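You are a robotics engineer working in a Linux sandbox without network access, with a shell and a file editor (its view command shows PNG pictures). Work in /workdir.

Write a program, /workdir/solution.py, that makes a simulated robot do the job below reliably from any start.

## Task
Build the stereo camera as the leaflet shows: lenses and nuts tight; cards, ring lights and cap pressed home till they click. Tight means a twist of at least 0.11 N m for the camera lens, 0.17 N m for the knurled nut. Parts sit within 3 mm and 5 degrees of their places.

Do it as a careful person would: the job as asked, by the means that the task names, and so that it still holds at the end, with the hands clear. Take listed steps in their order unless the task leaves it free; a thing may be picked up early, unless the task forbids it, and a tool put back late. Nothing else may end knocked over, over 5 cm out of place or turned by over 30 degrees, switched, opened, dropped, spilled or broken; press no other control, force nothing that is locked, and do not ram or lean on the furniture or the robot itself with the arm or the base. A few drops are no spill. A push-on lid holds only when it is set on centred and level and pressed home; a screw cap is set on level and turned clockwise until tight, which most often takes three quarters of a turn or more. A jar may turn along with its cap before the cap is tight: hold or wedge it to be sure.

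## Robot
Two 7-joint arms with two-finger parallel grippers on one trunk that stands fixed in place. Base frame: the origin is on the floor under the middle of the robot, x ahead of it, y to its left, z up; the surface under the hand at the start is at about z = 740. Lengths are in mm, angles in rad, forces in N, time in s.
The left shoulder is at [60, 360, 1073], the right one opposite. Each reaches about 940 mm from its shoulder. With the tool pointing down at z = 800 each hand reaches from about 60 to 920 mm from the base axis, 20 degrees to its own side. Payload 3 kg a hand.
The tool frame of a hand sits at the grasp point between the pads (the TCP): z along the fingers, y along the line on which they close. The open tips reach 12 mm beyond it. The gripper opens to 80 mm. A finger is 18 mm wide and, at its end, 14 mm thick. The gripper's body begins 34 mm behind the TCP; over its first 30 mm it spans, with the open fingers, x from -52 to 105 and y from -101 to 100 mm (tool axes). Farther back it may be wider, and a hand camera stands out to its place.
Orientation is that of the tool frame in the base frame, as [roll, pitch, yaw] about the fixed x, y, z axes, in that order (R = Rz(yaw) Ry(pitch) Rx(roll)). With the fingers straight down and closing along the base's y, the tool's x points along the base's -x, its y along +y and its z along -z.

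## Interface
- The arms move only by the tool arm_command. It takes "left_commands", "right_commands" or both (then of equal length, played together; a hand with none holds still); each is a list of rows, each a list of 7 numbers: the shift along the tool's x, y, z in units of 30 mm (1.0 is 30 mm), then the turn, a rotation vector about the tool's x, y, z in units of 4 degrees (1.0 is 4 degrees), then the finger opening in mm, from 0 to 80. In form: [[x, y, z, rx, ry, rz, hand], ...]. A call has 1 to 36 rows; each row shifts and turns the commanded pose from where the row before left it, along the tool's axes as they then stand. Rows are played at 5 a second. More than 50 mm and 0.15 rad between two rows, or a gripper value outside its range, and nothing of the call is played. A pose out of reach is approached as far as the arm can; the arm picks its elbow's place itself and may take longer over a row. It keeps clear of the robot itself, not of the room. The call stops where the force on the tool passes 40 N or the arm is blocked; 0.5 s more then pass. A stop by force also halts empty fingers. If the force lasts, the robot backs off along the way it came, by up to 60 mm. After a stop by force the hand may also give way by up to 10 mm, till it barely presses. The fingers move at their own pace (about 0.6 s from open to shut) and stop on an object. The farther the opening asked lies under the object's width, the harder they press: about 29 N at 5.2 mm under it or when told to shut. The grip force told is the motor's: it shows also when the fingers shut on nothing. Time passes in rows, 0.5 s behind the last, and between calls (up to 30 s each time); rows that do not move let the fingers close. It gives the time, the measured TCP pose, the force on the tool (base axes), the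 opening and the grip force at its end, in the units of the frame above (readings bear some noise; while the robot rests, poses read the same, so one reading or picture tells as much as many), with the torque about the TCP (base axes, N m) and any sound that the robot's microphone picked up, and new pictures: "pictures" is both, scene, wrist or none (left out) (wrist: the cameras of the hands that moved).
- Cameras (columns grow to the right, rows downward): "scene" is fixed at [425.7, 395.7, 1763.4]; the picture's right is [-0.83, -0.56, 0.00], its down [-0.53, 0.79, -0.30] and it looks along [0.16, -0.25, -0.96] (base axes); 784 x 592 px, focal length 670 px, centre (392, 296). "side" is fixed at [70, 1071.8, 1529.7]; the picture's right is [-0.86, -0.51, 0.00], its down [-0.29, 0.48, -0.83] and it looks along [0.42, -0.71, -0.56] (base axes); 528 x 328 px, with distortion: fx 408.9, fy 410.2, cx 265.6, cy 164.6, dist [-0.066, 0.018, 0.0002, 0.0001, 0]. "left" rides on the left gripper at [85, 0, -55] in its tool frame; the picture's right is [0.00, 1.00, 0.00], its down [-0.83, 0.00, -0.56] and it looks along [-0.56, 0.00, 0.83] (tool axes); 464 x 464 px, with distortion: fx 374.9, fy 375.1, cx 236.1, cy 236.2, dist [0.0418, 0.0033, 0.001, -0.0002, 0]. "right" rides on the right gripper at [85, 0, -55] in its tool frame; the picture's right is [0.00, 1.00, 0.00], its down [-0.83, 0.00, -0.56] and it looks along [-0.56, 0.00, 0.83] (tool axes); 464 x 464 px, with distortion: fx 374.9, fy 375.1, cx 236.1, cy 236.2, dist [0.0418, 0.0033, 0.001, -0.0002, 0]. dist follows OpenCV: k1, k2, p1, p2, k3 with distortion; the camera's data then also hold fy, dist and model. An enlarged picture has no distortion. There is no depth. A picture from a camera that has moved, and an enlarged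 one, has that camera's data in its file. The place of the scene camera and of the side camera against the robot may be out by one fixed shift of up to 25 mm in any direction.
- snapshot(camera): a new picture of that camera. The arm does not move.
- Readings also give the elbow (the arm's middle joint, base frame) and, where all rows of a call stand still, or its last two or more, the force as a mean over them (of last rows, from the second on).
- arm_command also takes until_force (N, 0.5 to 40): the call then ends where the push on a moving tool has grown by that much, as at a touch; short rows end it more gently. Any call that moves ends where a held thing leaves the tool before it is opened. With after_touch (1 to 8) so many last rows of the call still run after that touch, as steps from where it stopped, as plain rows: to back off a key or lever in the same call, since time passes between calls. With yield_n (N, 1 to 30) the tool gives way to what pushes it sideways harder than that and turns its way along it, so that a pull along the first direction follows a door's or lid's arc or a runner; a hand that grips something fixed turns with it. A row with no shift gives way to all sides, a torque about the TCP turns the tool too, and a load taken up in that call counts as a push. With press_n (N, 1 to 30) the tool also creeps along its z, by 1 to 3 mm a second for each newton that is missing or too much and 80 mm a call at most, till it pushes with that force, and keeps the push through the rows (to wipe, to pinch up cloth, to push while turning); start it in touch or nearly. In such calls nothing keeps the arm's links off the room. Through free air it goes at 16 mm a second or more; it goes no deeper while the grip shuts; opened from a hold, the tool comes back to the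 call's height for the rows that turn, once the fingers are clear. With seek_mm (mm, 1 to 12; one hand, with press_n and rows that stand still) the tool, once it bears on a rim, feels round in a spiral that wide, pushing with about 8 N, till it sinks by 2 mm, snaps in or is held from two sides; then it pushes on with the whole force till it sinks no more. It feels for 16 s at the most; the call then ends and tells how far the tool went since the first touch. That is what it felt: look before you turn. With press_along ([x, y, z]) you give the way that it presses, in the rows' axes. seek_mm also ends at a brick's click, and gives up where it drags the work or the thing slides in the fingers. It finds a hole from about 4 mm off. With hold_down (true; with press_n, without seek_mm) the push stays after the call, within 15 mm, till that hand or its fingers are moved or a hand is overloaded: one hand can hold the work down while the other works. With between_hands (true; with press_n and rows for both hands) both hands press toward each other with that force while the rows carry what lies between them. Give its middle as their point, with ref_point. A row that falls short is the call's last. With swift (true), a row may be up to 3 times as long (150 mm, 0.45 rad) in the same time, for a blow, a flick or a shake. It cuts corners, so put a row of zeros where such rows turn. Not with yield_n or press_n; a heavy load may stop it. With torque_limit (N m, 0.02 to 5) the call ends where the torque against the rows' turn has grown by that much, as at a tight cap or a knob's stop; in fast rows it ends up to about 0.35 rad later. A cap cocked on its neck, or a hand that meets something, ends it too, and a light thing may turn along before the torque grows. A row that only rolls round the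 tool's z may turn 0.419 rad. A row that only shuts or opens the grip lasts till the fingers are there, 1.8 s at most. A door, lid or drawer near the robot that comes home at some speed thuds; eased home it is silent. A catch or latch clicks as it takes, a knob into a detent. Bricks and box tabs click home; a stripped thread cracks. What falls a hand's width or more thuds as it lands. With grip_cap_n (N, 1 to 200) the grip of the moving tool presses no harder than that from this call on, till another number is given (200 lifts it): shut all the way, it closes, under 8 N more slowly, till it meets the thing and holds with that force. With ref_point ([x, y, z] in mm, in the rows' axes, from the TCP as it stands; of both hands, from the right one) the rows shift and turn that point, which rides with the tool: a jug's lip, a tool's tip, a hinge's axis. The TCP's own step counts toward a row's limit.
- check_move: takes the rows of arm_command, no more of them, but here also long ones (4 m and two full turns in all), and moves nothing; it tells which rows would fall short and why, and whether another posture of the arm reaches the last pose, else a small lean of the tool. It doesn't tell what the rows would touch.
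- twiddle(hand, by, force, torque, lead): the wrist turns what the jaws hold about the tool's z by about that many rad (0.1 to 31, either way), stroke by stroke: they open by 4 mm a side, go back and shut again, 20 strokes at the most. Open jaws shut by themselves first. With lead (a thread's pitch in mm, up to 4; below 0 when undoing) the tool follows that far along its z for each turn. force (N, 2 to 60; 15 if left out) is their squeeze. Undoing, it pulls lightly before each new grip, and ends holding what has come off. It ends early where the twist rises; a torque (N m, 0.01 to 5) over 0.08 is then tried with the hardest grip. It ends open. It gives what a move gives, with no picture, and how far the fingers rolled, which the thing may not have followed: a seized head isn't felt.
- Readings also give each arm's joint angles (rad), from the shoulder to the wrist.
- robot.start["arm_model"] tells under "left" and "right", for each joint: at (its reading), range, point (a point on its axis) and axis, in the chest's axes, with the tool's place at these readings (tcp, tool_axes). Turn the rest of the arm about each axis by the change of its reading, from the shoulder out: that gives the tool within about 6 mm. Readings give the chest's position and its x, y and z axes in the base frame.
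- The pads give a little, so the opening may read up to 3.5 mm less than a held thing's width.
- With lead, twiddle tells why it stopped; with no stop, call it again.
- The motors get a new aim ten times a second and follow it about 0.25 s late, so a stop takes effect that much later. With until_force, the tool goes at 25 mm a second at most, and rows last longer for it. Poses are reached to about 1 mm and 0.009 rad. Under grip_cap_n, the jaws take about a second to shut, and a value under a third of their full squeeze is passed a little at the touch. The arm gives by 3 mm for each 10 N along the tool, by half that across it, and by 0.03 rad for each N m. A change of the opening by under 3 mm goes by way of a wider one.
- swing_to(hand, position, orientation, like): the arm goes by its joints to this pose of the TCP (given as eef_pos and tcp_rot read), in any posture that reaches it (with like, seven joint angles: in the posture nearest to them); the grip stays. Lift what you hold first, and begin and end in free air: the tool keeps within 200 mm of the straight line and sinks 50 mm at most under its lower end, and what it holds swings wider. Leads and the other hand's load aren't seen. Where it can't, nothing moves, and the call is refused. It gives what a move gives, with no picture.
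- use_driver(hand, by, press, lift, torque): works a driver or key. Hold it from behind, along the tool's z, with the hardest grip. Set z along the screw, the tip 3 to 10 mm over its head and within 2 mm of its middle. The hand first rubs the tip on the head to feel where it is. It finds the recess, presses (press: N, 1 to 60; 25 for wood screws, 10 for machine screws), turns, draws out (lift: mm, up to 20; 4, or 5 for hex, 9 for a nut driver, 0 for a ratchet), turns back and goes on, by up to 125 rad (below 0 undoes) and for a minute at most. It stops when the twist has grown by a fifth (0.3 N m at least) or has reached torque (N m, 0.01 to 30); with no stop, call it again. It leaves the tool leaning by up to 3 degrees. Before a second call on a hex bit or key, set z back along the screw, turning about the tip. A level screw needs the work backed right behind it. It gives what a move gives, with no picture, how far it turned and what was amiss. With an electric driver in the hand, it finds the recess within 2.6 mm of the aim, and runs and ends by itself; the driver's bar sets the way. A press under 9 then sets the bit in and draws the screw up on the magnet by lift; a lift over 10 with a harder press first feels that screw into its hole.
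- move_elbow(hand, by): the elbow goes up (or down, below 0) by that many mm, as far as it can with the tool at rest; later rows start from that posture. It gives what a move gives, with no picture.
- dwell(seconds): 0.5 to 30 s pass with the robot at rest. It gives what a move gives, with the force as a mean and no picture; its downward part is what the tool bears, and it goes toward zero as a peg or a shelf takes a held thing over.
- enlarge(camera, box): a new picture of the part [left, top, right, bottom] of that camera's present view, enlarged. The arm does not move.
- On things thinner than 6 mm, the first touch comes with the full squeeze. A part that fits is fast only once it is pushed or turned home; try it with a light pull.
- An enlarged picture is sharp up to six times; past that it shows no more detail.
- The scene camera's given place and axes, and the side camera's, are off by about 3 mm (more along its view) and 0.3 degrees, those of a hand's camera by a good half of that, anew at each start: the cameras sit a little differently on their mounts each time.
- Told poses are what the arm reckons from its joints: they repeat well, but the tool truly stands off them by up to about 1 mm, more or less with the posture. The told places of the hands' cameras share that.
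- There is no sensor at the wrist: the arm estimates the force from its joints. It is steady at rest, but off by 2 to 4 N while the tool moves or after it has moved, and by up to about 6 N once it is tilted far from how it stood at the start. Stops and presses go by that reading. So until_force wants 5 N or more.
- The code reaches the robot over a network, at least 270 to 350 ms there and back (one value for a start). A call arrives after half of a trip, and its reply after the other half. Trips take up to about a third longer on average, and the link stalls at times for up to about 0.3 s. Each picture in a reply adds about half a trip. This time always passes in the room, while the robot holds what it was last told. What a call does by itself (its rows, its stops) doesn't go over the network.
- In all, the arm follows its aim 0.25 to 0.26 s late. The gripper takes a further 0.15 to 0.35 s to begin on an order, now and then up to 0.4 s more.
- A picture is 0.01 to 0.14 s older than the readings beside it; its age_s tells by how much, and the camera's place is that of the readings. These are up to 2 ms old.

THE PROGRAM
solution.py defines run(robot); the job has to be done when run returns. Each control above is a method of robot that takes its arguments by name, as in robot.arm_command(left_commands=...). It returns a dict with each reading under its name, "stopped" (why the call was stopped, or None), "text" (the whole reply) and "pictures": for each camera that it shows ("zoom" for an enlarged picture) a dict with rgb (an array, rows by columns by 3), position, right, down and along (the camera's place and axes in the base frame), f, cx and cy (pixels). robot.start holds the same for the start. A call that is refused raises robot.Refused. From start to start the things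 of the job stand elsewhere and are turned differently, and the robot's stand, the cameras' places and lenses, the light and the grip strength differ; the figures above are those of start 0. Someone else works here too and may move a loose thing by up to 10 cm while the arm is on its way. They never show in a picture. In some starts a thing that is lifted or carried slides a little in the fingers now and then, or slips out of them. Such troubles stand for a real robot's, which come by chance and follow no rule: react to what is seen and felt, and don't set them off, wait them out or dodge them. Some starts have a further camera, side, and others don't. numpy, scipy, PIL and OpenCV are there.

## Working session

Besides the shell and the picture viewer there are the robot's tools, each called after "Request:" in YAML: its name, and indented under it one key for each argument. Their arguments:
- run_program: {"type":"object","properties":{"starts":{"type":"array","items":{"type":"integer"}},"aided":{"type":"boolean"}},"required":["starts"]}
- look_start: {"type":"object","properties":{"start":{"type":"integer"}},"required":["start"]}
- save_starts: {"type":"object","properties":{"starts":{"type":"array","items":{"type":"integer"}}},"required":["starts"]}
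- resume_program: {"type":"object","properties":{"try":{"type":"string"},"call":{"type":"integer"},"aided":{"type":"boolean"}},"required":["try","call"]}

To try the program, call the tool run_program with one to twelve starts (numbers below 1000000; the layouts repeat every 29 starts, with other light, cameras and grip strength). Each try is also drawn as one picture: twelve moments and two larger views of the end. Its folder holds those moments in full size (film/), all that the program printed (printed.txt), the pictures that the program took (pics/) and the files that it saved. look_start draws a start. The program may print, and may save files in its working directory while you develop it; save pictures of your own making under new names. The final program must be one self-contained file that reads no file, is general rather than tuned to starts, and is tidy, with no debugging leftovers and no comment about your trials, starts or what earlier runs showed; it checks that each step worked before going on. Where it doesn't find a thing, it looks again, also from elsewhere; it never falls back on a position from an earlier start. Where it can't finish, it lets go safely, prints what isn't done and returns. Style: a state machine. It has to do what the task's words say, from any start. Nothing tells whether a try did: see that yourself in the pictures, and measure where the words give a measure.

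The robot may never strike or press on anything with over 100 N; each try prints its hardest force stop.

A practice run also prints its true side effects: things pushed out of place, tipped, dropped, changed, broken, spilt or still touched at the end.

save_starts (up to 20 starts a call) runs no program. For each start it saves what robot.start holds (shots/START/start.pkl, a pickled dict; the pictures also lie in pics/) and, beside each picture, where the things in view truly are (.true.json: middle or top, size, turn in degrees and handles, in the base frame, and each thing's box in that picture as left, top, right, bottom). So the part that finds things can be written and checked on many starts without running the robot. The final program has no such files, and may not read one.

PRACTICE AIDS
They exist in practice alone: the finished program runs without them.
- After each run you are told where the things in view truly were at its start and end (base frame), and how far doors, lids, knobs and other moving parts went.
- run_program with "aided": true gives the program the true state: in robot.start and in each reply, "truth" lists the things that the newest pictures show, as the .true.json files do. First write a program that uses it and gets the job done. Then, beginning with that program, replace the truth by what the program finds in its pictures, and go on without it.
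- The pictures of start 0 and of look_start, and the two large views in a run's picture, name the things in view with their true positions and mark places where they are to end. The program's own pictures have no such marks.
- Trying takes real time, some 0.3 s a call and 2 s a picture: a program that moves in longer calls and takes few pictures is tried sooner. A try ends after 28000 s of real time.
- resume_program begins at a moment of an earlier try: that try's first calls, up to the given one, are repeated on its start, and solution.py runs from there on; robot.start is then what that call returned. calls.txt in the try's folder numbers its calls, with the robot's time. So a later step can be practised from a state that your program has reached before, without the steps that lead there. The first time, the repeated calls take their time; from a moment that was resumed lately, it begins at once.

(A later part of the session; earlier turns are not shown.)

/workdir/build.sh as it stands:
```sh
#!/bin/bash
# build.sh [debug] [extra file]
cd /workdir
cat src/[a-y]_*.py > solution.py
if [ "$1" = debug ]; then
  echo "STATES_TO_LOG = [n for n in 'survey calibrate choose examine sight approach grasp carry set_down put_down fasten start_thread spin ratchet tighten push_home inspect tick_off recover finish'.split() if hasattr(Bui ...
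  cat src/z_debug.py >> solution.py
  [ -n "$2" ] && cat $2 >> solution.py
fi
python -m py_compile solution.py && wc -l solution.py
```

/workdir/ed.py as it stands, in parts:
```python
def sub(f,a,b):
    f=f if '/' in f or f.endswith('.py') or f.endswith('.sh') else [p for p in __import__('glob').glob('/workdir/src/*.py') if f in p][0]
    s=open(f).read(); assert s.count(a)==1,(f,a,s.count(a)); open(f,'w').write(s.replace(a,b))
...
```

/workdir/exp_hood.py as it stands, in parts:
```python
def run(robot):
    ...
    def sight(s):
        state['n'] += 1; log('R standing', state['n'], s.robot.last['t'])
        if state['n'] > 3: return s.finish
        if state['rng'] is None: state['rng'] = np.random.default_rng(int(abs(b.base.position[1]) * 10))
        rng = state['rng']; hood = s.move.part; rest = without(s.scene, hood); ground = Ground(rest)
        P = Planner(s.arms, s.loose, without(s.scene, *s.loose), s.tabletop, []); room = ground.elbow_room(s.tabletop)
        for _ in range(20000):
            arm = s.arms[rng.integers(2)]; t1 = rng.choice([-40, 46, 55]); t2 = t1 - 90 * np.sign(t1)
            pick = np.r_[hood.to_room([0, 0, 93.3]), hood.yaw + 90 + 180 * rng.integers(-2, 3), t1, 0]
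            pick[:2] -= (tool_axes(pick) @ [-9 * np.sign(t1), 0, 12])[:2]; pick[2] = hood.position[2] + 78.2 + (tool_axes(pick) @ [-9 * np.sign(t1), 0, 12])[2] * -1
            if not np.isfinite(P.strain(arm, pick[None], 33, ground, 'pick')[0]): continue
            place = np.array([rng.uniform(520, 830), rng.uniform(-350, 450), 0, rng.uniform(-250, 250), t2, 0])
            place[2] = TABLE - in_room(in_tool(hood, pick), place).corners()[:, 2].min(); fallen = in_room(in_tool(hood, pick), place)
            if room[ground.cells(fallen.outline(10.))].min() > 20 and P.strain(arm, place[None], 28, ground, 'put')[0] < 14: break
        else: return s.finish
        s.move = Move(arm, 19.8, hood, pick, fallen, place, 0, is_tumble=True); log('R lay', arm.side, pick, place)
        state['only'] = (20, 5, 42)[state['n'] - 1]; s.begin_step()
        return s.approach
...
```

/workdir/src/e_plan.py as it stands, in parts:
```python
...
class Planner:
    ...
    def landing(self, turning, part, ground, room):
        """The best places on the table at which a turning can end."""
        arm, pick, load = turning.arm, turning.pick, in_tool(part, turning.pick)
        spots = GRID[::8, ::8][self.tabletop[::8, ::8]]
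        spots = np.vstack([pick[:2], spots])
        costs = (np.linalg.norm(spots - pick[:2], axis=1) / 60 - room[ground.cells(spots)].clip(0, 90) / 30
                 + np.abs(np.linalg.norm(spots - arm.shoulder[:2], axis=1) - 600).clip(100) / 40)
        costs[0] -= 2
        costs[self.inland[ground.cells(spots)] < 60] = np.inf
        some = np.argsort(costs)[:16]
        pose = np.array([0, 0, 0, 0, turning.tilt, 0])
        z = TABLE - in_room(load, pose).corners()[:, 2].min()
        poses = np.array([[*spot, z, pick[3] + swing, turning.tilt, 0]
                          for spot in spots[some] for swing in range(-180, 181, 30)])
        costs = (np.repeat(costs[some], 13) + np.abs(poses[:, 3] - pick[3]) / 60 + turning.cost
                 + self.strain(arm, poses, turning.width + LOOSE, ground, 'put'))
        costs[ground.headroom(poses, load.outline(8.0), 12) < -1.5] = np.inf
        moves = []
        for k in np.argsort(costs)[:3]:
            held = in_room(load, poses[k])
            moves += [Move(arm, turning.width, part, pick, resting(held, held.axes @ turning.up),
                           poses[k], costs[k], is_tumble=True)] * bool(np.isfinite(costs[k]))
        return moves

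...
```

```bash
cd /workdir && cat src/b_vision.py src/c_survey.py
```

```text
# ---------------------------------------------------------------------------------------------
# Fitting shapes to pictures
# ---------------------------------------------------------------------------------------------

def log_colour(rgb):
    return np.log(np.asarray(rgb, np.float32) + 12)


TONES = log_colour(list(PALETTE.values()))


class View:
    """A picture without distortion, and where it was taken from."""

    def __init__(self, picture, hand=None, mount=np.zeros(6)):
        self.rgb = np.ascontiguousarray(picture['rgb'], np.uint8)
        self.tones = log_colour(cv2.GaussianBlur(self.rgb.astype(np.float32), (0, 0), 0.8))
        self.focal = float(picture['f'])
        self.centre = np.array([picture['cx'], picture['cy']], float)
        self.eye = np.array(picture['position'], float)
        self.axes = np.array([picture['right'], picture['down'], picture['along']], float).T
        self.hand = hand
        self.remount(mount)

    def remount(self, error):
        """Corrects the camera's place by a shift and a turn in its own axes."""
        self.eye = self.eye + self.axes @ error[:3]
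        self.axes = self.axes @ Rotation.from_rotvec(error[3:]).as_matrix()

    def project(self, points):
        own = (points - self.eye) @ self.axes
        depth = np.maximum(own[..., 2], 1e-3)
        return self.centre + self.focal * own[..., :2] / depth[..., None], depth

    def rays(self, pixels):
        flat = (np.atleast_2d(pixels) - self.centre) / self.focal
        return np.c_[flat, np.ones(len(flat))] @ self.axes.T + 1e-9

    def on_level(self, pixels, z):
        rays = self.rays(pixels)
        return self.eye + rays * ((z - self.eye[2]) / np.minimum(rays[:, 2:], -1e-3))

    def inside(self, pixels, border=0.0):
        size = np.array(self.rgb.shape[1::-1])
        return ((pixels >= border) & (pixels <= size - 1 - border)).all(-1)

    def render(self, pixels, things):
        """The colour and the depth that the models give at these pixels."""
        rays = self.rays(pixels)
        depth = np.where(rays[:, 2] < 0, (TABLE - self.eye[2]) / rays[:, 2], 1e6)
        colour = np.zeros(len(rays), int)
        for thing in things + ([self.hand] if self.hand else []):
            eye, own = thing.to_own(self.eye), rays @ thing.axes
            near = np.flatnonzero((thing.bounds.hit(eye, own) < depth)
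                                  | (thing.bounds.distance(eye[None]) < 0))
            for solid in thing.solids if len(near) else ():
                hit = solid.hit(eye, own[near])
                front = hit < depth[near]
                depth[near[front]] = hit[front]
                colour[near[front]] = COLOURS.index(solid.colour)
        return colour, depth


class Edges:
    """The edges that a group of things should show in a view, and the picture across them.

    For each edge point, `strength` tells how much the picture looks like the expected change of
    colour at each of the offsets `across` (mm); `pull` is the way in the room that offsets count.
    """

    def __init__(self, view, group, scene, reach, focus=None):
        scale = view.focal / max(np.linalg.norm(group[0].middle - view.eye), 30)
        step = max(1.5 if max(t.bounds.half[0] for t in group) < 60 else 2.5, 2.5 / scale)
        found = [(thing.to_room(p), t @ thing.axes.T) for thing in group for solid in thing.solids
                 for p, t in [solid.edges(thing.to_own(view.eye), step)]]
        points, tangents = (np.vstack(part) for part in zip(*found))
        pixels, depth = view.project(points)
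        keep = view.inside(pixels, 4) & (depth > 15)
        points, tangents, pixels, depth = points[keep], tangents[keep], pixels[keep], depth[keep]
        along = unit(view.project(points + 0.1 * tangents)[0] - pixels)
        normal, per_mm = along[:, ::-1] * [1, -1], view.focal / depth[:, None]
        things = group + [thing for thing in scene if thing not in group]
        gap = normal * np.maximum(0.4 * per_mm, 0.7)
        colour, seen = view.render(np.vstack([pixels - gap, pixels + gap]), things)
        colour, seen = colour.reshape(2, -1), seen.reshape(2, -1)
        keep = ((colour[0] != colour[1]) & (colour != COLOURS.index('hand')).all(0)
                & (np.abs(seen.min(0) - depth) < 2 + 3 / per_mm[:, 0]))
        self.points, pixels, normal, per_mm = points[keep], pixels[keep], normal[keep], per_mm[keep]
        self.pull = np.c_[normal, -((pixels - view.centre) * normal).sum(1) / view.focal]
        self.pull = self.pull @ view.axes.T
        self.weight = np.ones(len(self.points))
        if focus is not None:
            self.weight /= 1 + ((self.points - focus) ** 2).sum(1) / 60 ** 2
        self.tolerance = max(0.5, 1.0 / scale)
        pitch = self.tolerance / 3
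        count = int(reach / pitch) + 2
        self.across = np.arange(-count, count + 1) * pitch
        self.strength = np.zeros((0, len(self.across)))
        if len(self.points):
            change = TONES[colour[1, keep]] - TONES[colour[0, keep]]
            offsets = np.arange(-count - 4, count + 5) * pitch
            path = pixels[:, None] + (normal * per_mm)[:, None] * offsets[:, None]
            self.strength = self._steps(view, path.astype(np.float32), change)

    @staticmethod
    def _steps(view, path, change):
        """Steps in colour along each path. Hue counts more than brightness, which shadows alter."""
        change = unit(change) * np.minimum(np.linalg.norm(change, axis=1, keepdims=True), 0.9)
        key = change - 0.85 * change.mean(1, keepdims=True)
        key /= np.maximum((key * change).sum(1, keepdims=True), 0.05)
        tones = cv2.remap(view.tones, path[..., 0], path[..., 1], cv2.INTER_LINEAR,
                          borderMode=cv2.BORDER_REPLICATE)
        level = (tones * key[:, None].astype(np.float32)).sum(2)
        kernel = np.array([[-1, -2, -2, -1.5, 0, 1.5, 2, 2, 1]], np.float32) / 5.5
        return np.maximum(cv2.filter2D(level, -1, kernel)[:, 4:-4], 0)

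    def slopes(self, pivot):
        """How each edge point's offset changes with a shift and a turn about `pivot`."""
        return np.c_[self.pull, np.cross(self.points - pivot, self.pull)]

    def nearest(self, spread):
        """For each edge point, the offset of the best step near it and how much it counts."""
        rows = np.arange(len(self.points))
        padded = np.pad(self.strength, ((0, 0), (1, 1)), constant_values=np.inf)
        peaks = (self.strength >= padded[:, :-2]) & (self.strength > padded[:, 2:])
        merit = peaks * np.minimum(self.strength, 0.8) * np.exp(-0.5 * (self.across / spread) ** 2)
        best = np.clip(merit.argmax(1), 1, len(self.across) - 2)
        before, peak, after = (self.strength[rows, best + k] for k in (-1, 0, 1))
        fraction = np.clip(0.5 * (after - before) / np.maximum(2 * peak - before - after, 1e-6), -1, 1)
        offset = self.across[best] + fraction * (self.across[1] - self.across[0])
        return offset, self.weight * peaks[rows, best] * np.clip((peak - 0.1) / 0.3, 0, 1)


def solve(slopes, offsets, weights, tolerance, stiffness, pulled=0.0):
    """Robust least squares, with a spring of `stiffness` that pulls the answer to `pulled`."""
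    answer = np.zeros(slopes.shape[1])
    for width in (4, 2, 1, 1):
        share = weights / (1 + ((offsets - slopes @ answer) / (width * tolerance)) ** 2)
        answer = np.linalg.solve((slopes.T * share) @ slopes + np.diag(stiffness),
                                 (slopes.T * share) @ offsets + stiffness * pulled)
    return answer


def slide(axis, spread):
    return np.r_[axis, 0, 0, 0] * spread


def swivel(axis, degrees):
    return np.r_[0, 0, 0, axis] * np.radians(degrees)


def on_table(thing, spread, degrees):
    """The ways in which a standing thing may be off its assumed place, each at its likely size."""
    ways = [slide(X, spread), slide(Y, spread)]
    return ways if thing.looks_round else ways + [swivel(Z, degrees)]


def fit(views, group, scene, ways, search=True, focus=None):
    """Moves a rigid group of things along `ways` till its edges lie on those in the views.

    Returns the share of edge points that then match, and how many there are.
    """
    ways = np.array(ways).T
    pivot = group[0].middle if focus is None else focus
    size = np.linalg.norm(group[0].bounds.half)
    extent = np.linalg.norm(ways[:3], axis=0) + size * np.linalg.norm(ways[3:], axis=0)
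    moved, score, count = np.zeros(ways.shape[1]), 0.0, 0
    for stage in range(0 if search else 1, 4):
        reach = 2.2 * np.linalg.norm(extent[:3]) if stage == 0 else 3.0
        edges = [Edges(view, group, scene, reach, focus) for view in views]
        edges = [e for e in edges if len(e.points)]
        count = sum(len(e.points) for e in edges)
        if count < 8:
            return 0.0, count
        slopes = [e.slopes(pivot) @ ways for e in edges]
        tolerance = np.mean([e.tolerance for e in edges])
        if stage == 0:
            step = best_on_grid(edges, slopes, extent)
        else:
            offsets, weights = (np.concatenate(part) for part in zip(
                *(e.nearest(tolerance * (3 if stage == 1 else 1.5)) for e in edges)))
            step = solve(np.vstack(slopes), offsets, weights, tolerance,
                         np.full(len(moved), 2.0), -moved)
            close = np.abs(offsets - np.vstack(slopes) @ step) < 1.3 * tolerance
            score = (weights * close).sum() / sum(e.weight.sum() for e in edges)
        moved += step
        for thing in group:
            thing.shift(ways @ step, pivot)
        pivot = pivot + (ways @ step)[:3]
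    return score, count


def best_fit(views, group, scene, trials, focus=None):
    """Fits copies of a group, once for each trial: a twist to start from, the ways, a handicap."""
    results = []
    for twist, ways, handicap in trials:
        copies = [thing.copy() for thing in group]
        for thing in copies:
            thing.shift(twist + np.zeros(6), group[0].position)
        score, count = fit(views, copies, scene, ways, True, focus)
        results.append((score * min(1.0, count / 25) - handicap, copies))
    return max(results, key=lambda result: result[0])


def best_on_grid(edges, slopes, extent):
    """Tries the first three ways on a grid of twice their likely size; gives the best step."""
    ticks = [np.linspace(-2, 2, 2 * int(np.clip(2 * e / 1.2, 1, 8)) + 1) for e in extent[:3]]
    grid = np.array(list(product(*ticks)))
    cell = max(e * (t[1] - t[0]) for e, t in zip(extent, ticks))
    merit = np.zeros(len(grid))
    for e, slope in zip(edges, slopes):
        pitch, some = e.across[1] - e.across[0], slice(None, None, len(e.points) // 250 + 1)
        kernel = np.ones((1, 2 * int(cell / pitch / 2) + 1), np.uint8)
        strength = cv2.dilate(np.minimum(e.strength[some], 0.6), kernel)
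        index = np.rint((slope[some, :len(ticks)] @ grid.T - e.across[0]) / pitch).astype(int)
        merit += e.weight[some] @ np.take_along_axis(strength, index.clip(0, len(e.across) - 1), 1)
    best = grid[(merit * (1 - 0.01 * (grid ** 2).sum(1))).argmax()]
    return np.r_[best, np.zeros(len(extent) - len(best))]


def calibrate(views, base, scene):
    """How a hand camera is off its told place, from views of the base at several wrist turns."""
    spread = np.r_[[2.0] * 3, [0.004] * 3]
    total, scores = np.zeros(6), []
    for stage in range(5):
        slopes, offsets, weights, scores = [], [], [], []
        for view in views:
            copy = base.copy()
            others = [thing for thing in scene if thing is not base]
            scores.append(fit([view], [copy], others, on_table(base, 4, 1), stage == 0)[0])
            edges = Edges(view, [copy], others, 3.0)
            offset, weight = edges.nearest(1.0)
            true = base.to_room(copy.to_own(edges.points))
            camera = edges.slopes(view.eye)
            slopes.append(np.c_[-camera[:, :3] @ view.axes, -camera[:, 3:] @ view.axes,
                                edges.slopes(base.position)[:, [0, 1, 5]]])
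            offsets.append(offset + ((edges.points - true) * edges.pull).sum(1))
            weights.append(weight)
        step = solve(np.vstack(slopes), np.concatenate(offsets), np.concatenate(weights), 0.7,
                     np.r_[8 / spread ** 2, 1e-3, 1e-3, 1], np.r_[-total, 0, 0, 0])
        total += step[:6]
        base.shift(np.r_[step[6:8], 0, 0, 0, step[8]], base.position)
        for view in views:
            view.remount(step[:6])
    misfit = [np.average(np.abs(o), weights=w + 1e-9) for o, w in zip(offsets, weights) if len(o)]
    return total, min(scores), max(misfit, default=np.inf)


# ---------------------------------------------------------------------------------------------
# Finding things on the table
# ---------------------------------------------------------------------------------------------

CELL = 4.0
GRID = np.dstack(np.meshgrid(np.arange(340, 1140, CELL), np.arange(-680, 840, CELL), indexing='ij'))
HIDDEN = -1
CAST = np.array([0.12, 0.05])   # the hue that grey things have once a picture is balanced
LEAFLET_WIDTH, LEAFLET_SLOPE, LEAFLET_HEIGHT = 410.0, 60.0, 270.0

# The colours told apart in wide views, each with the least share of its full depth that counts.
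HUES = {'table': 0.9, 'grey': 1.0, 'red': 0.45, 'orange': 0.8, 'gold': 0.6, 'yellow': 0.7,
        'green': 0.6, 'blue': 0.9, 'purple': 0.55}
MARKS = {
    'base': ('grey', 'black', 'green', 'blue'), 'hood': ('yellow', 'gold'), 'green card': ('green',),
    'blue card': ('blue',), 'ring light': ('grey',), 'projector': ('gold', 'yellow'),
    'cube': ('red',), 'filter': ('purple',), 'cap': ('orange',), 'nut': ('grey',), 'lens': ('black',),
}
SYMMETRY = {'base': 360, 'hood': 180, 'green card': 180, 'blue card': 180, 'projector': 180, 'cube': 90}


def is_any(labels, *colours):
    return np.isin(labels, [COLOURS.index(name) for name in colours])


def balanced(tones):
    """A picture's tones, with the table's blue taken as the measure of the light."""
    bluish = (tones[..., 2] - tones[..., 0] > 0.3) & (tones[..., 1] - tones[..., 0] > 0.15)
    return tones - np.median(tones[bluish], axis=0) + TONES[0] if bluish.mean() > 0.05 else tones


def sort_colours(view):
    """Labels each pixel with a colour."""
    tones = balanced(view.tones)
    chroma, misfits = np.diff(tones, axis=2), []
    for name, palest in HUES.items():
        hue = np.diff(TONES[COLOURS.index(name)])
        depth = np.clip(chroma @ hue / (hue @ hue), palest, 1.2)
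        misfits.append(np.linalg.norm(chroma - depth[..., None] * hue, axis=2))
    labels = np.array([COLOURS.index(name) for name in HUES])[np.argmin(misfits, axis=0)]
    shade = cv2.morphologyEx(tones[..., 1], cv2.MORPH_BLACKHAT, np.ones((45, 45), np.uint8))
    dark = (shade * misfits[0] > 0.055) & (tones[..., 2] < TONES[0, 2] - 0.3)
    labels[dark & is_any(labels, 'table', 'grey', 'blue')] = COLOURS.index('black')
    return labels


def leaflet_board(foot, yaw, width):
    """The leaflet on its stand; it leans away from the robot along `yaw`."""
    cuts = np.linspace(0, LEAFLET_HEIGHT / np.sin(np.radians(LEAFLET_SLOPE)), 25)
    return Thing('leaflet', np.array([*foot, TABLE]), turn(Z, yaw) @ turn(Y, 90 - LEAFLET_SLOPE),
                 [block('white', 30, width, low, high, x=15) for low, high in zip(cuts, cuts[1:])])


class Survey:
    """Wide views of the table, and the search for things in them."""

    def __init__(self, views):
        self.views, self.labels = views, [sort_colours(view) for view in views]
        for view, labels in zip(self.views, self.labels):
            coarse = np.dstack(np.meshgrid(*[np.arange(2, n, 4) for n in labels.shape[::-1]]))
            hand = is_any(view.render(coarse.reshape(-1, 2), [])[0], 'hand')
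            hand = cv2.dilate(hand.reshape(coarse.shape[:2]).astype(np.uint8), np.ones((3, 3)))
            labels[cv2.resize(hand, labels.shape[::-1], interpolation=cv2.INTER_NEAREST) > 0] = HIDDEN
        self.tabletop = self._tabletop()

    def _tabletop(self):
        """The cells of the grid that lie within the outline of the table."""
        bare = (self.share(('table',), TABLE) > 0.6).astype(np.uint8)
        bare = cv2.morphologyEx(bare, cv2.MORPH_OPEN, np.ones((7, 7), np.uint8))
        patches = cv2.findContours(bare, cv2.RETR_EXTERNAL, cv2.CHAIN_APPROX_SIMPLE)[0]
        if patches:
            cv2.fillConvexPoly(bare, cv2.convexHull(max(patches, key=cv2.contourArea)), 2)
        return cv2.erode(bare, np.ones((5, 5), np.uint8)) == 2

    def explain(self, thing, pad=2.0):
        """Blanks out a thing that has been found, so that it is not taken for another."""
        for view, labels in zip(self.views, self.labels):
            mask = np.zeros(labels.shape, np.uint8)
            for solid in thing.solids:
                pixels, depth = view.project(thing.to_room(solid.grown(pad).edges(X * 1e3, 3.0)[0]))
                if (depth > 10).any():
                    cv2.fillConvexPoly(mask, cv2.convexHull(pixels[depth > 10].astype(np.int32)), 1)
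            labels[mask > 0] = HIDDEN

    def share(self, colours, z):
        """For each cell of the grid at height z, the share of views that show these colours."""
        marked, seen = np.zeros((2, *GRID.shape[:2]), np.float32)
        for view, labels in zip(self.views, self.labels):
            pixels = view.project(np.dstack([GRID, np.full(GRID.shape[:2], z)]))[0]
            masks = np.dstack([is_any(labels, *colours), labels != HIDDEN])
            flat = cv2.remap(cv2.blur(masks.astype(np.float32), (3, 3)),
                             pixels.clip(-9, 9999).astype(np.float32), None, cv2.INTER_LINEAR)
            marked, seen = marked + flat[..., 0], seen + flat[..., 1]
        return marked / np.maximum(seen, 0.5)

    def spots(self, model, count):
        """The likeliest places and turns for a thing, judged by its colours alone."""
        share = self.share(MARKS[model.kind], model.middle[2])
        length, width = np.ptp(model.outline(), axis=0)[:2] / 2
        is_long = length > 50
        if not is_long:
            length = width = (length + width) / 2 + 1
        size = int((length + 20) / CELL)
        cells = np.dstack(np.meshgrid(*[np.arange(-size, size + 1) * CELL] * 2, indexing='ij'))
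        yaws, answers = np.arange(0, 180, 5) if is_long else [0], []
        for yaw in yaws:
            own = np.abs(cells @ turn(Z, yaw)[:2, :2])
            off = (own - [length, width]).max(2) if is_long else np.linalg.norm(own, axis=2) - length
            core, rim = off < 0, (off > 5) & (off < 20)
            kernel = core / core.sum() - 0.9 * rim / rim.sum()
            answers.append(cv2.filter2D(share, -1, kernel.astype(np.float32)))
        best, which = np.max(answers, axis=0) * self.tabletop, np.argmax(answers, axis=0)
        for _ in range(count):
            cell = np.unravel_index(best.argmax(), best.shape)
            if best[cell] < 0.1:
                return
            yield GRID[cell], yaws[which[cell]] if is_long else None
            best[np.linalg.norm(GRID - GRID[cell], axis=2) < 22] = 0

    def best_view(self, thing, scene):
        """The view that shows the thing most fully and largest."""
        def merit(view):
            pixels, depth = view.project(thing.outline(10.0))
            free = view.inside(pixels, 6) & (view.render(pixels, scene)[1] > depth - 15)
            return free.mean() ** 4 * view.focal / np.linalg.norm(thing.middle - view.eye)
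        return max(self.views, key=merit)

    def colour_match(self, thing):
        """How well the views show the thing's main colour on it and table around it."""
        inner, outer = [], []
        for view, labels in zip(self.views, self.labels):
            corners = view.project(thing.outline())[0]
            margin = 10 * view.focal / np.linalg.norm(thing.middle - view.eye)
            pixels = np.linspace(corners.min(0) - margin, corners.max(0) + margin, 40)
            pixels = np.dstack(np.meshgrid(*pixels.T)).reshape(-1, 2)
            pixels = pixels[view.inside(pixels)]
            seen = labels[tuple(np.rint(pixels[:, ::-1]).astype(int).T)]
            colour = view.render(pixels, [thing])[0][seen != HIDDEN]
            marked = is_any(seen[seen != HIDDEN], *MARKS[thing.kind])
            inner += list(marked[is_any(colour, thing.body.colour)])
            outer += list(marked[is_any(colour, 'table')])
        if min(len(inner), len(outer)) < 15:
            return 0.0
        return float(np.clip((np.mean(inner) - 1.5 * np.mean(outer)) / 0.6, 0, 1))

    def confirm(self, thing, scene, spread, degrees):
        """Fits a thing in its best view and tells how well its edges match."""
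        view = self.best_view(thing, scene)
        score, count = fit([view], [thing], scene, on_table(thing, spread, degrees))
        return score * min(1.0, count / (150 if thing.is_long else 20))

    def still_shows(self, thing, scene):
        """Whether a thing that was found before is still where it was."""
        copy = thing.copy()
        score = self.confirm(copy, [other for other in scene if other is not thing], 2, 2)
        return (score > 0.4 and self.colour_match(copy) > 0.4
                and np.abs(copy.corners() - thing.corners()).max() < 6)

    def find(self, model, wanted, scene):
        """Up to `wanted` further things that rest as `model` does, each with how sure it is."""
        found = []
        for place, yaw in self.spots(model, wanted + 3) if wanted else ():
            period = SYMMETRY.get(model.kind, 360) if model.axes[2, 2] > 0.9 else 360
            if yaw is not None:
                yaws, spread, degrees = np.arange(yaw, yaw + period, 180), 9, 2.5
            else:
                yaws, spread, degrees = [0] if model.looks_round else range(0, period, 30), 6, 8
            tries = []
            for angle in yaws:
                thing = model.placed(model.position + [*(place - model.middle[:2]), 0], model.axes)
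                thing.shift(swivel(Z, angle), thing.middle)
                tries.append((self.confirm(thing, scene, spread, degrees), thing))
            score, thing = max(tries, key=lambda item: item[0])
            found.append((self.colour_match(thing) * np.sqrt(score), thing))
            found.sort(key=lambda item: -item[0])
            found = [item for k, item in enumerate(found) if all(
                item[1].distance(other.middle[None])[0] > 6 for _, other in found[:k])]
            if sum(sure > 0.8 for sure, _ in found) >= wanted:
                break
        return found[:wanted]

    def leaflet(self):
        """The leaflet, found by the line where its paper meets the table."""
        paper = self.share(('grey',), TABLE) > 0.6
        table = self.share(('table',), TABLE) > 0.6
        wide = cv2.blur(paper.astype(np.float32), (15, 15)) > 0.5
        points = GRID[np.roll(table, 2, 0) & paper & np.roll(wide, -7, 0) & (GRID[..., 0] > 820)]
        lines = [(yaw, x, own[np.abs(own[:, 0] - x) < 5, 1])
                 for yaw in np.arange(-30, 30.1, 1.0) for own in [points @ turn(Z, yaw)[:2, :2]]
                 for x in np.unique(np.round(own[:, 0] / CELL) * CELL)]
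        yaw, x, along = max(lines, key=lambda line: len(line[2]), default=(0, 0, []))
        if len(along) < 15:
            return None
        foot = turn(Z, yaw)[:2, :2] @ [x - 2, (along.min() + along.max()) / 2]
        return leaflet_board(foot, yaw, max(np.ptp(along), 2 * LEAFLET_WIDTH - np.ptp(along)))
```

```bash
cd /workdir && cat src/c_tumbled.py
```

```text
# ---------------------------------------------------------------------------------------------
# Telling how a part lies
# ---------------------------------------------------------------------------------------------

def spread_directions(count):
    z, a = np.linspace(-1, 1, count + 2)[1:-1], np.arange(count) * np.pi * (3 - np.sqrt(5))
    return np.c_[np.sqrt(1 - z * z) * np.cos(a), np.sqrt(1 - z * z) * np.sin(a), z]


DIRECTIONS = spread_directions(240)
ANY_ATTITUDES = Rotation.random(2500, random_state=0).as_matrix()
RESTS = np.array([turn(Z, yaw) @ face for face in Rotation.create_group('O').as_matrix()
                  for yaw in np.arange(0, 90, 1.2)])


def tipping(start, end):
    """The shortest turn that takes one direction to another."""
    axis = np.cross(start, end)
    angle = np.arctan2(np.linalg.norm(axis), start @ end)
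    return turn(unit(axis) if axis.any() else unit(np.cross(start, [1, 2, 3])), np.degrees(angle))


@lru_cache(None)
def aspects(kind):
    """A part as seen from each direction: points about its middle, their colours and their area."""
    model = standing(kind, 0, 0, z=1e4)
    size, seen = np.linalg.norm(model.bounds.half), []
    pixels = np.array(list(product(np.linspace(-1, 1, 50), repeat=2))) * size
    for direction in DIRECTIONS:
        right, down, along = tipping(Z, -direction).T
        view = View(dict(rgb=np.zeros((3, 3, 3)), position=model.middle - 6 * size * along,
                         right=right, down=down, along=along, f=6 * size, cx=0, cy=0))
        colour, depth = view.render(pixels, [model])
        hits = np.flatnonzero(colour)
        some = hits[np.linspace(0, len(hits) - 1, 160).astype(int)]
        seen.append((view.eye + view.rays(pixels[some]) * depth[some, None] - model.middle,
                     colour[some], len(hits) * (size / 24.5) ** 2 / len(some)))
    return tuple(np.array(part) for part in zip(*seen))


class Evidence:
    """What a view shows, set against what the known things would make it show."""
    STRIDE = 2

    def __init__(self, view, scene, tabletop):
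        self.view = view
        tones = balanced(view.tones)[::self.STRIDE, ::self.STRIDE]
        rows, columns = np.indices(tones.shape[:2])
        pixels = np.c_[columns.ravel(), rows.ravel()] * self.STRIDE
        colour, depth = view.render(pixels, scene)
        cells = np.rint((view.on_level(pixels, TABLE)[:, :2] - GRID[0, 0]) / CELL).astype(int)
        on_top = np.pad(tabletop, 1)[tuple((cells + 1).clip(0, np.array(tabletop.shape) + 1).T)]
        known = np.where(colour == 0, on_top, ~is_any(colour, 'hand')).reshape(rows.shape)
        unlike = np.array([self.unlike(tones, tone) for tone in TONES])
        self.gains = (unlike[colour.reshape(rows.shape), rows, columns] - unlike) * known
        self.depth = depth.reshape(rows.shape)

    @staticmethod
    def unlike(tones, tone):
        """From 0 to 1, how unlikely each pixel is to show this colour in some light or shade."""
        chroma, hue = np.diff(tones, axis=2) - CAST, np.diff(tone)
        depth = np.clip(chroma @ hue / (hue @ hue + 1e-9), 0.6, 1.0)
        light = np.maximum(np.abs(tones.mean(2) - tone.mean() + 0.05) - 0.55, 0)
        misfit = np.linalg.norm(chroma - depth[..., None] * hue, axis=2) + 0.4 * light
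        leeway = 0.15 if (tone == TONES[0]).all() else 0.25 + 0.15 * np.linalg.norm(hue)
        return np.clip(misfit / leeway, 0, 1)

    def lookup(self, points):
        """Where points fall in the picture, and whether nothing known hides them."""
        pixels, depth = self.view.project(points)
        last = np.array(self.depth.shape[::-1]) - 1
        cells = np.rint(pixels / self.STRIDE).astype(int).clip(0, last)
        rows, columns = cells[..., 1], cells[..., 0]
        return rows, columns, self.view.inside(pixels) & (depth < self.depth[rows, columns] + 3)

    def gain(self, points, colours):
        """For each point, how much better its colour explains the picture than what is known."""
        rows, columns, shows = self.lookup(points)
        return shows * self.gains[colours, rows, columns]

    def trace(self, points, kind):
        """For each point, how much it shows of any of a part's colours, above all the main ones."""
        colours, counts = np.unique(aspects(kind)[1], return_counts=True)
        gains = self.gains[colours] * np.sqrt(counts / counts.max())[:, None, None]
        rows, columns, shows = self.lookup(points)
        return shows * gains.max(0)[rows, columns]

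    def support(self, kind, middles, axes):
        """The area of the picture, in square mm, that each of many poses of a part explains."""
        points, colours, areas = aspects(kind)
        which = (np.einsum('ni,nij->nj', self.view.eye - middles, axes) @ DIRECTIONS.T).argmax(1)
        points = middles[:, None] + points[which] @ axes.transpose(0, 2, 1)
        return self.gain(points, colours[which]).sum(1) * areas[which]


def resting(thing, up, floor=TABLE):
    """The thing laid down where it is, with the direction `up` made vertical."""
    thing = thing.placed(thing.position, thing.axes)
    thing.shift(np.r_[0, 0, 0, Rotation.from_matrix(tipping(up, Z)).as_rotvec()], thing.middle)
    thing.position[2] += floor - thing.corners()[:, 2].min()
    return thing


def top_face(thing):
    """The direction in the room that would point up if the thing settled as it lies."""
    along = thing.axes[:, 2]
    sides = [unit(Z - along * along[2])] if thing.is_round else [*thing.axes.T[:2], *-thing.axes.T[:2]]
    return max([along, -along] + (sides if abs(along[2]) < 0.9 else []), key=lambda face: face[2])


def likeliest_place(kind, views, scene, tabletop, mirages):
    """Where the colours of a part show that nothing known accounts for, and how clearly."""
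    ground, half = Ground(scene), np.sort(standing(kind, 0, 0).bounds.half)
    floors, total, seen = ground.heights[ground.cells(GRID)], 0, 0
    points = np.dstack([GRID, floors + half[0]])
    for view in views:
        evidence = Evidence(view, scene, tabletop)
        total, seen = total + evidence.trace(points, kind), seen + evidence.lookup(points)[2]
    merit = cv2.GaussianBlur(np.maximum(total, 0) / np.maximum(seen, 1.5), (0, 0), half[1] / CELL / 2)
    merit *= credit(GRID, kind, mirages) * (floors < TABLE + 110)
    cell = np.unravel_index(merit.argmax(), merit.shape)
    return merit[cell], Thing(kind, np.r_[GRID[cell], floors[cell]], np.eye(3), certainty=GUESSED)


def credit(places, kind, mirages):
    """How far a sighting at each place is to be believed, after those that proved false."""
    count = sum(np.linalg.norm(places[..., :2] - mirage.middle[:2], axis=-1) < 35
                for mirage in mirages if mirage.kind == kind)
    return 0.4 ** count


def centre_of(guess, evidence, ground):
    """The place near a guess, on the table or on some thing, that most shows a part's colours."""
    half, ticks = np.sort(guess.bounds.half), np.arange(-48, 49, 4)
    offsets = np.array(list(product(ticks, ticks, np.arange(half[0], min(half[2], 45) + 12, 5))))
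    middles = offsets + [*guess.middle[:2], TABLE]
    raised = middles + np.outer(ground.heights[ground.cells(middles)] - TABLE, Z)
    middles = np.vstack([middles, raised[raised[:, 2] > middles[:, 2]]])
    ball = DIRECTIONS[::4] * half[1] * np.resize([1.0, 0.4, 0.8, 0.6], (60, 1))
    merit = sum(e.trace(middles[:, None] + ball, guess.kind).mean(1) for e in evidence)
    return middles[(merit - np.linalg.norm((middles - guess.middle)[:, :2], axis=1) / 150).argmax()]


def settle(thing, views, scene):
    """Fits a thing in all six ways, then lays it flat if that suits the views as well."""
    swing = 120 / np.linalg.norm(thing.bounds.half)
    ways = ([slide(axis, 2) for axis in np.eye(3)]
            + [swivel(axis, swing) for axis in thing.axes.T[:2 if thing.is_round else 3]])
    for _ in range(2):
        score, count = fit(views, [thing], scene, ways, False)
    lowest = thing.corners()[:, 2].min()
    is_raised = lowest > TABLE + 3
    flat = resting(thing, top_face(thing), lowest if is_raised else TABLE)
    gap = np.abs(flat.corners() - thing.corners()).max()
    if gap < 6:
        ways = on_table(flat, 2, swing) + [slide(Z, 2)] * int(is_raised)
        flat_score, flat_count = fit(views, [flat], scene, ways, False)
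        if flat_score > score - (0.2 if gap < 3 else 0.05):
            return flat, flat_score + 0.05, flat_count
    return thing, score, count


def identify(guess, views, scene, tabletop):
    """How a part lies near a guessed place, in whatever attitude. Also gives how sure that is."""
    kind, random = guess.kind, np.random.default_rng(0)
    evidence = [Evidence(view, scene, tabletop) for view in views]
    half, size = guess.bounds.half, np.linalg.norm(guess.bounds.half)
    strides = np.r_[np.maximum(half / 4, 4), 7 / np.sqrt(size ** 2 - half ** 2) ** 0.95]
    corners = guess.to_own(guess.corners()) - guess.bounds.centre

    def support(middles, axes):
        sunk = np.maximum(TABLE - 1 - middles[:, 2] - (axes[:, 2] @ corners.T).min(1), 0)
        return sum(e.support(kind, middles, axes) for e in evidence) - 8 * size * sunk

    def improve(middle, axes, strides):
        for scale in 0.8 ** np.arange(11):
            steps = random.normal(size=(70, 6)) * scale * strides
            middles, turns = middle + steps[:, :3] @ axes.T, Rotation.from_rotvec(steps[:, 3:])
            best = np.argsort(support(middles, axes @ turns.as_matrix()))[-7:]
            middle, axes = middles[best].mean(0), axes @ turns[best].mean().as_matrix()
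        return support(middle[None], axes[None])[0], middle, axes

    attitudes = np.concatenate([RESTS, ANY_ATTITUDES])
    scatter = random.normal(size=(len(attitudes), 3, 1)) * np.where(half > 100, 30, 2.5)[:, None]
    middles = centre_of(guess, evidence, Ground(scene)) + (attitudes @ scatter)[..., 0]
    middles[:len(RESTS):2, 2] = TABLE - (RESTS[::2, 2] @ corners.T).min(1)
    merit, tries = support(middles, attitudes), []
    for _ in range(10):
        best = merit.argmax()
        tries.append(improve(middles[best], attitudes[best], strides))
        change = attitudes[best].T @ attitudes
        twist = wrap(np.degrees(np.arctan2(change[:, 1, 0], change[:, 0, 0])), SYMMETRY.get(kind, 1))
        merit[(change[:, 2, 2] > 0.8) & (np.abs(twist) < 30)] = -np.inf
    tries.sort(key=lambda item: -item[0])
    most, middle, axes = tries[0]
    found = []
    for _, middle, axes in tries[:3] + [improve(middle, axes @ turn(Y, 180), strides * np.repeat([0.5, 0.2], 3))]:
        if kind == 'filter' and axes[2, 2] < 0:     # it is the same either way up
            axes = axes @ turn(Y, 180)
        thing, score, count = settle(guess.placed(middle - axes @ guess.bounds.centre, axes), views, scene)
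        area = support(thing.middle[None], thing.axes[None])[0]
        found.append(((score - 0.3) * count * np.clip(area / max(most, 1), 0, 1), score, area, thing))
    _, score, area, thing = max(found, key=lambda item: item[0])
    return score * np.clip(area / (20 * len(views) * aspects(kind)[2].min()), 0, 1), thing
```

```bash
cd /workdir && export OMP_NUM_THREADS=1 && sed -i 's/Move(arm, 19.8, hood/Move(arm, 21.8, hood/; s/(20, 5, 42)\[/(22.0, 5, 41.8)[/' exp_hood.py && ./build.sh debug && timeout 560 python t13.py 2 0 1 2 3 4 5 6 7 8 9 2>&1 | cut -c1-220; ./build.sh debug exp_hood.py
```

```text
2355 solution.py
0 hood [0 1 0] [732. 153.] 1s FAIL collar [767. 135. 767.] up [ 0.9 -0.5] leaf 150 turnings [('l', 0, 0, 1), ('l', 0, 0, 1), ('l', -12, -12, 1), ('l', 12, 11, 1), ('r', -38, -38, 1), ('l', 46, 45, 1)]
1 hood [0 1 0] [699. -30.] 1s r:hood w4 t0>0 r0 d0 q1 | r:hood w21 t46>-22 r0 d0 q0 | l:hood w53 t0>0 r0 d422 q0 STEP
0 hood [0 1 0] [758. 271.] 1s l:hood w4 t0>0 r0 d27 q1 | l:hood w21 t-30>30 r0 d59 q0 | l:hood w53 t0>0 r0 d141 q0 STEP
1 hood [0 1 0] [670.  12.] 0s r:hood w41 t46>-22 r0 d0 q0 | l:hood w53 t0>0 r0 d202 q0 STEP
3 hood [0 1 0] [843. 256.] 0s l:hood w21 t36>-27 r0 d0 q0 | l:hood w53 t0>0 r0 d200 q0 STEP
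2 hood [0 1 0] [851.  59.] 1s r:hood w4 t0>0 r0 d93 q1 | r:hood w41 t-34>28 r0 d0 q0 | r:hood w53 t18>18 r0 d354 q0 | l:hood w53 t0>0 r0 d131 q0 STEP
3 hood [0 1 0] [855. 163.] 1s l:hood w4 t0>0 r0 d0 q1 | l:hood w21 t46>-22 r0 d0 q0 | l:hood w53 t0>0 r0 d313 q0 STEP
2 hood [0 1 0] [796. 148.] 1s l:hood w4 t0>0 r0 d219 q1 | l:hood w21 t-34>28 r0 d0 q0 | l:hood w53 t0>0 r0 d320 q0 STEP
4 hood [0 1 0] [871.  33.] 1s l:hood w4 t0>0 r0 d0 q1 | l:hood w21 t46>-22 r0 d0 q0 | l:hood w53 t0>0 r0 d307 q0 STEP
4 hood [0 1 0] [814.  69.] 0s FAIL collar [776.  71. 767.] up [-1.   0.1] leaf 211 turnings []
5 hood [0 1 0] [813.  20.] 0s FAIL collar [849.   4. 767.] up [ 0.9 -0.4] leaf 81 turnings [('r', -38, -38, 1)]
6 hood [0 1 0] [809. -35.] 1s FAIL collar [843. -16. 767.] up [0.9 0.5] leaf 76 turnings [('r', 0, 0, 1), ('l', 0, 0, 1), ('r', 0, 0, 1), ('r', 12, 12, 1)]
5 hood [0 1 0] [848.  77.] 1s l:hood w4 t0>0 r0 d104 q1 | l:hood w21 t46>-22 r0 d68 q0 | l:hood w53 t0>0 r0 d249 q0 STEP
6 hood [0 1 0] [ 807. -107.] 1s r:hood w21 t-34>28 r0 d0 q0 | r:hood w53 t0>0 r0 d207 q0 | l:hood w53 t0>0 r0 d156 q0 STEP
7 hood [0 1 0] [803.  13.] 0s r:hood w41 t-34>27 r0 d0 q0 | r:hood w53 t0>0 r0 d232 q0 STEP
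8 hood [0 1 0] [741.   3.] 0s l:hood w41 t36>-27 r0 d0 q0 | l:hood w53 t0>0 r0 d222 q0 STEP
7 hood [0 1 0] [813.  15.] 0s l:hood w41 t36>-27 r0 d0 q0 | r:hood w53 t0>0 r0 d180 q0 STEP
9 hood [0 1 0] [864. 123.] 0s FAIL collar [825. 116. 767.] up [-1.  -0.2] leaf 132 turnings []
8 hood [0 1 0] [770. -22.] 1s l:hood w4 t0>0 r0 d0 q1 | l:hood w21 t46>-22 r0 d0 q0 | l:hood w53 t0>0 r0 d401 q0 STEP
9 hood [0 1 0] [854. 145.] 1s l:hood w4 t24>23 r0 d237 q1 | l:hood w21 t-34>28 r0 d30 q0 | l:hood w53 t0>0 r0 d247 q0 STEP
2397 solution.py
```

```bash
cd /workdir && export OMP_NUM_THREADS=1 && python - <<'E'
from ed import *
f='src/e_plan.py'
sub(f,"""        for k in np.argsort(costs)[:3]:
            held""","""        each_swing = costs.reshape(-1, 13).argmin(0) * 13 + np.arange(13)
        for k in {*np.argsort(costs)[:3], *each_swing[::2]}:
            held""")
E
./build.sh debug && timeout 560 python t13.py 2 0 1 2 3 4 5 6 7 8 9 2>&1 | cut -c1-220 | grep -c STEP; timeout 500 python t10.py 3 0 3 5 8 2>&1 | cut -c1-200;  ./build.sh debug exp_hood.py
```

```text
2356 solution.py
18
3 blue card [ 0  0 -1] [566. 384.] 0s l:blue w9 t56>-34 r0 d29 q1 | l:blue w9 t56>-33 r0 d227 q0 STEP
3 projector [ 0  0 -1] [515. 226.] 1s l:proj w23 t51>-39 r0 d187 q1 | l:proj w23 t-22>63 r0 d0 q0 | l:proj w33 t0>0 r0 d94 q0 STEP
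3 filter [0 1 0] [676. 300.] 0s l:filt w33 t-34>47 r0 d74 q0 | l:filt w33 t0>0 r0 d164 q0 STEP
5 filter [0 1 0] [732.  92.] 0s FAIL
0 nut [1 0 0] [612. 330.] 2s l:nut w24 t12>11 r0 d110 q1 | l:nut w24 t-30>50 r0 d0 q0 | l:nut w24 t0>0 r0 d521 q0 | r:nut w24 t-26>-26 r0 d139 q0 STEP
0 hood [0 1 0] [747. 231.] 0s l:hood w41 t-34>27 r0 d0 q0 | l:hood w53 t0>0 r0 d172 q0 STEP
0 filter [0 1 0] [621. 137.] 0s l:filt w33 t-34>46 r0 d97 q0 | l:filt w33 t0>0 r0 d191 q0 STEP
8 cube [1 0 0] [ 535. -143.] 0s l:cube w29 t-12>69 r0 d235 q0 | r:cube w29 t0>0 r0 d318 q0 STEP
5 nut [0 1 0] [874. 285.] 1s l:nut w16 t-12>-12 r0 d150 q1 | l:nut w24 t51>-30 r0 d0 q0 | l:nut w24 t-10>-10 r0 d391 q0 | r:nut w24 t-26>-26 r0 d104 q0 STEP
5 green card [1 0 0] [769. 270.] 0s l:gree w47 t-30>-30 r0 d25 q1 | l:gree w37 t-22>68 r0 d275 q0 STEP
8 nut [ 0  0 -1] [618. 212.] 1s l:nut w24 t51>-30 r0 d0 q1 | l:nut w24 t51>-30 r0 d0 q0 | r:nut w24 t-26>-26 r0 d473 q0 STEP
8 cube [0 1 0] [583.  94.] 0s l:cube w29 t46>-39 r0 d0 q0 | l:cube w29 t0>0 r0 d176 q0 STEP
2398 solution.py
```

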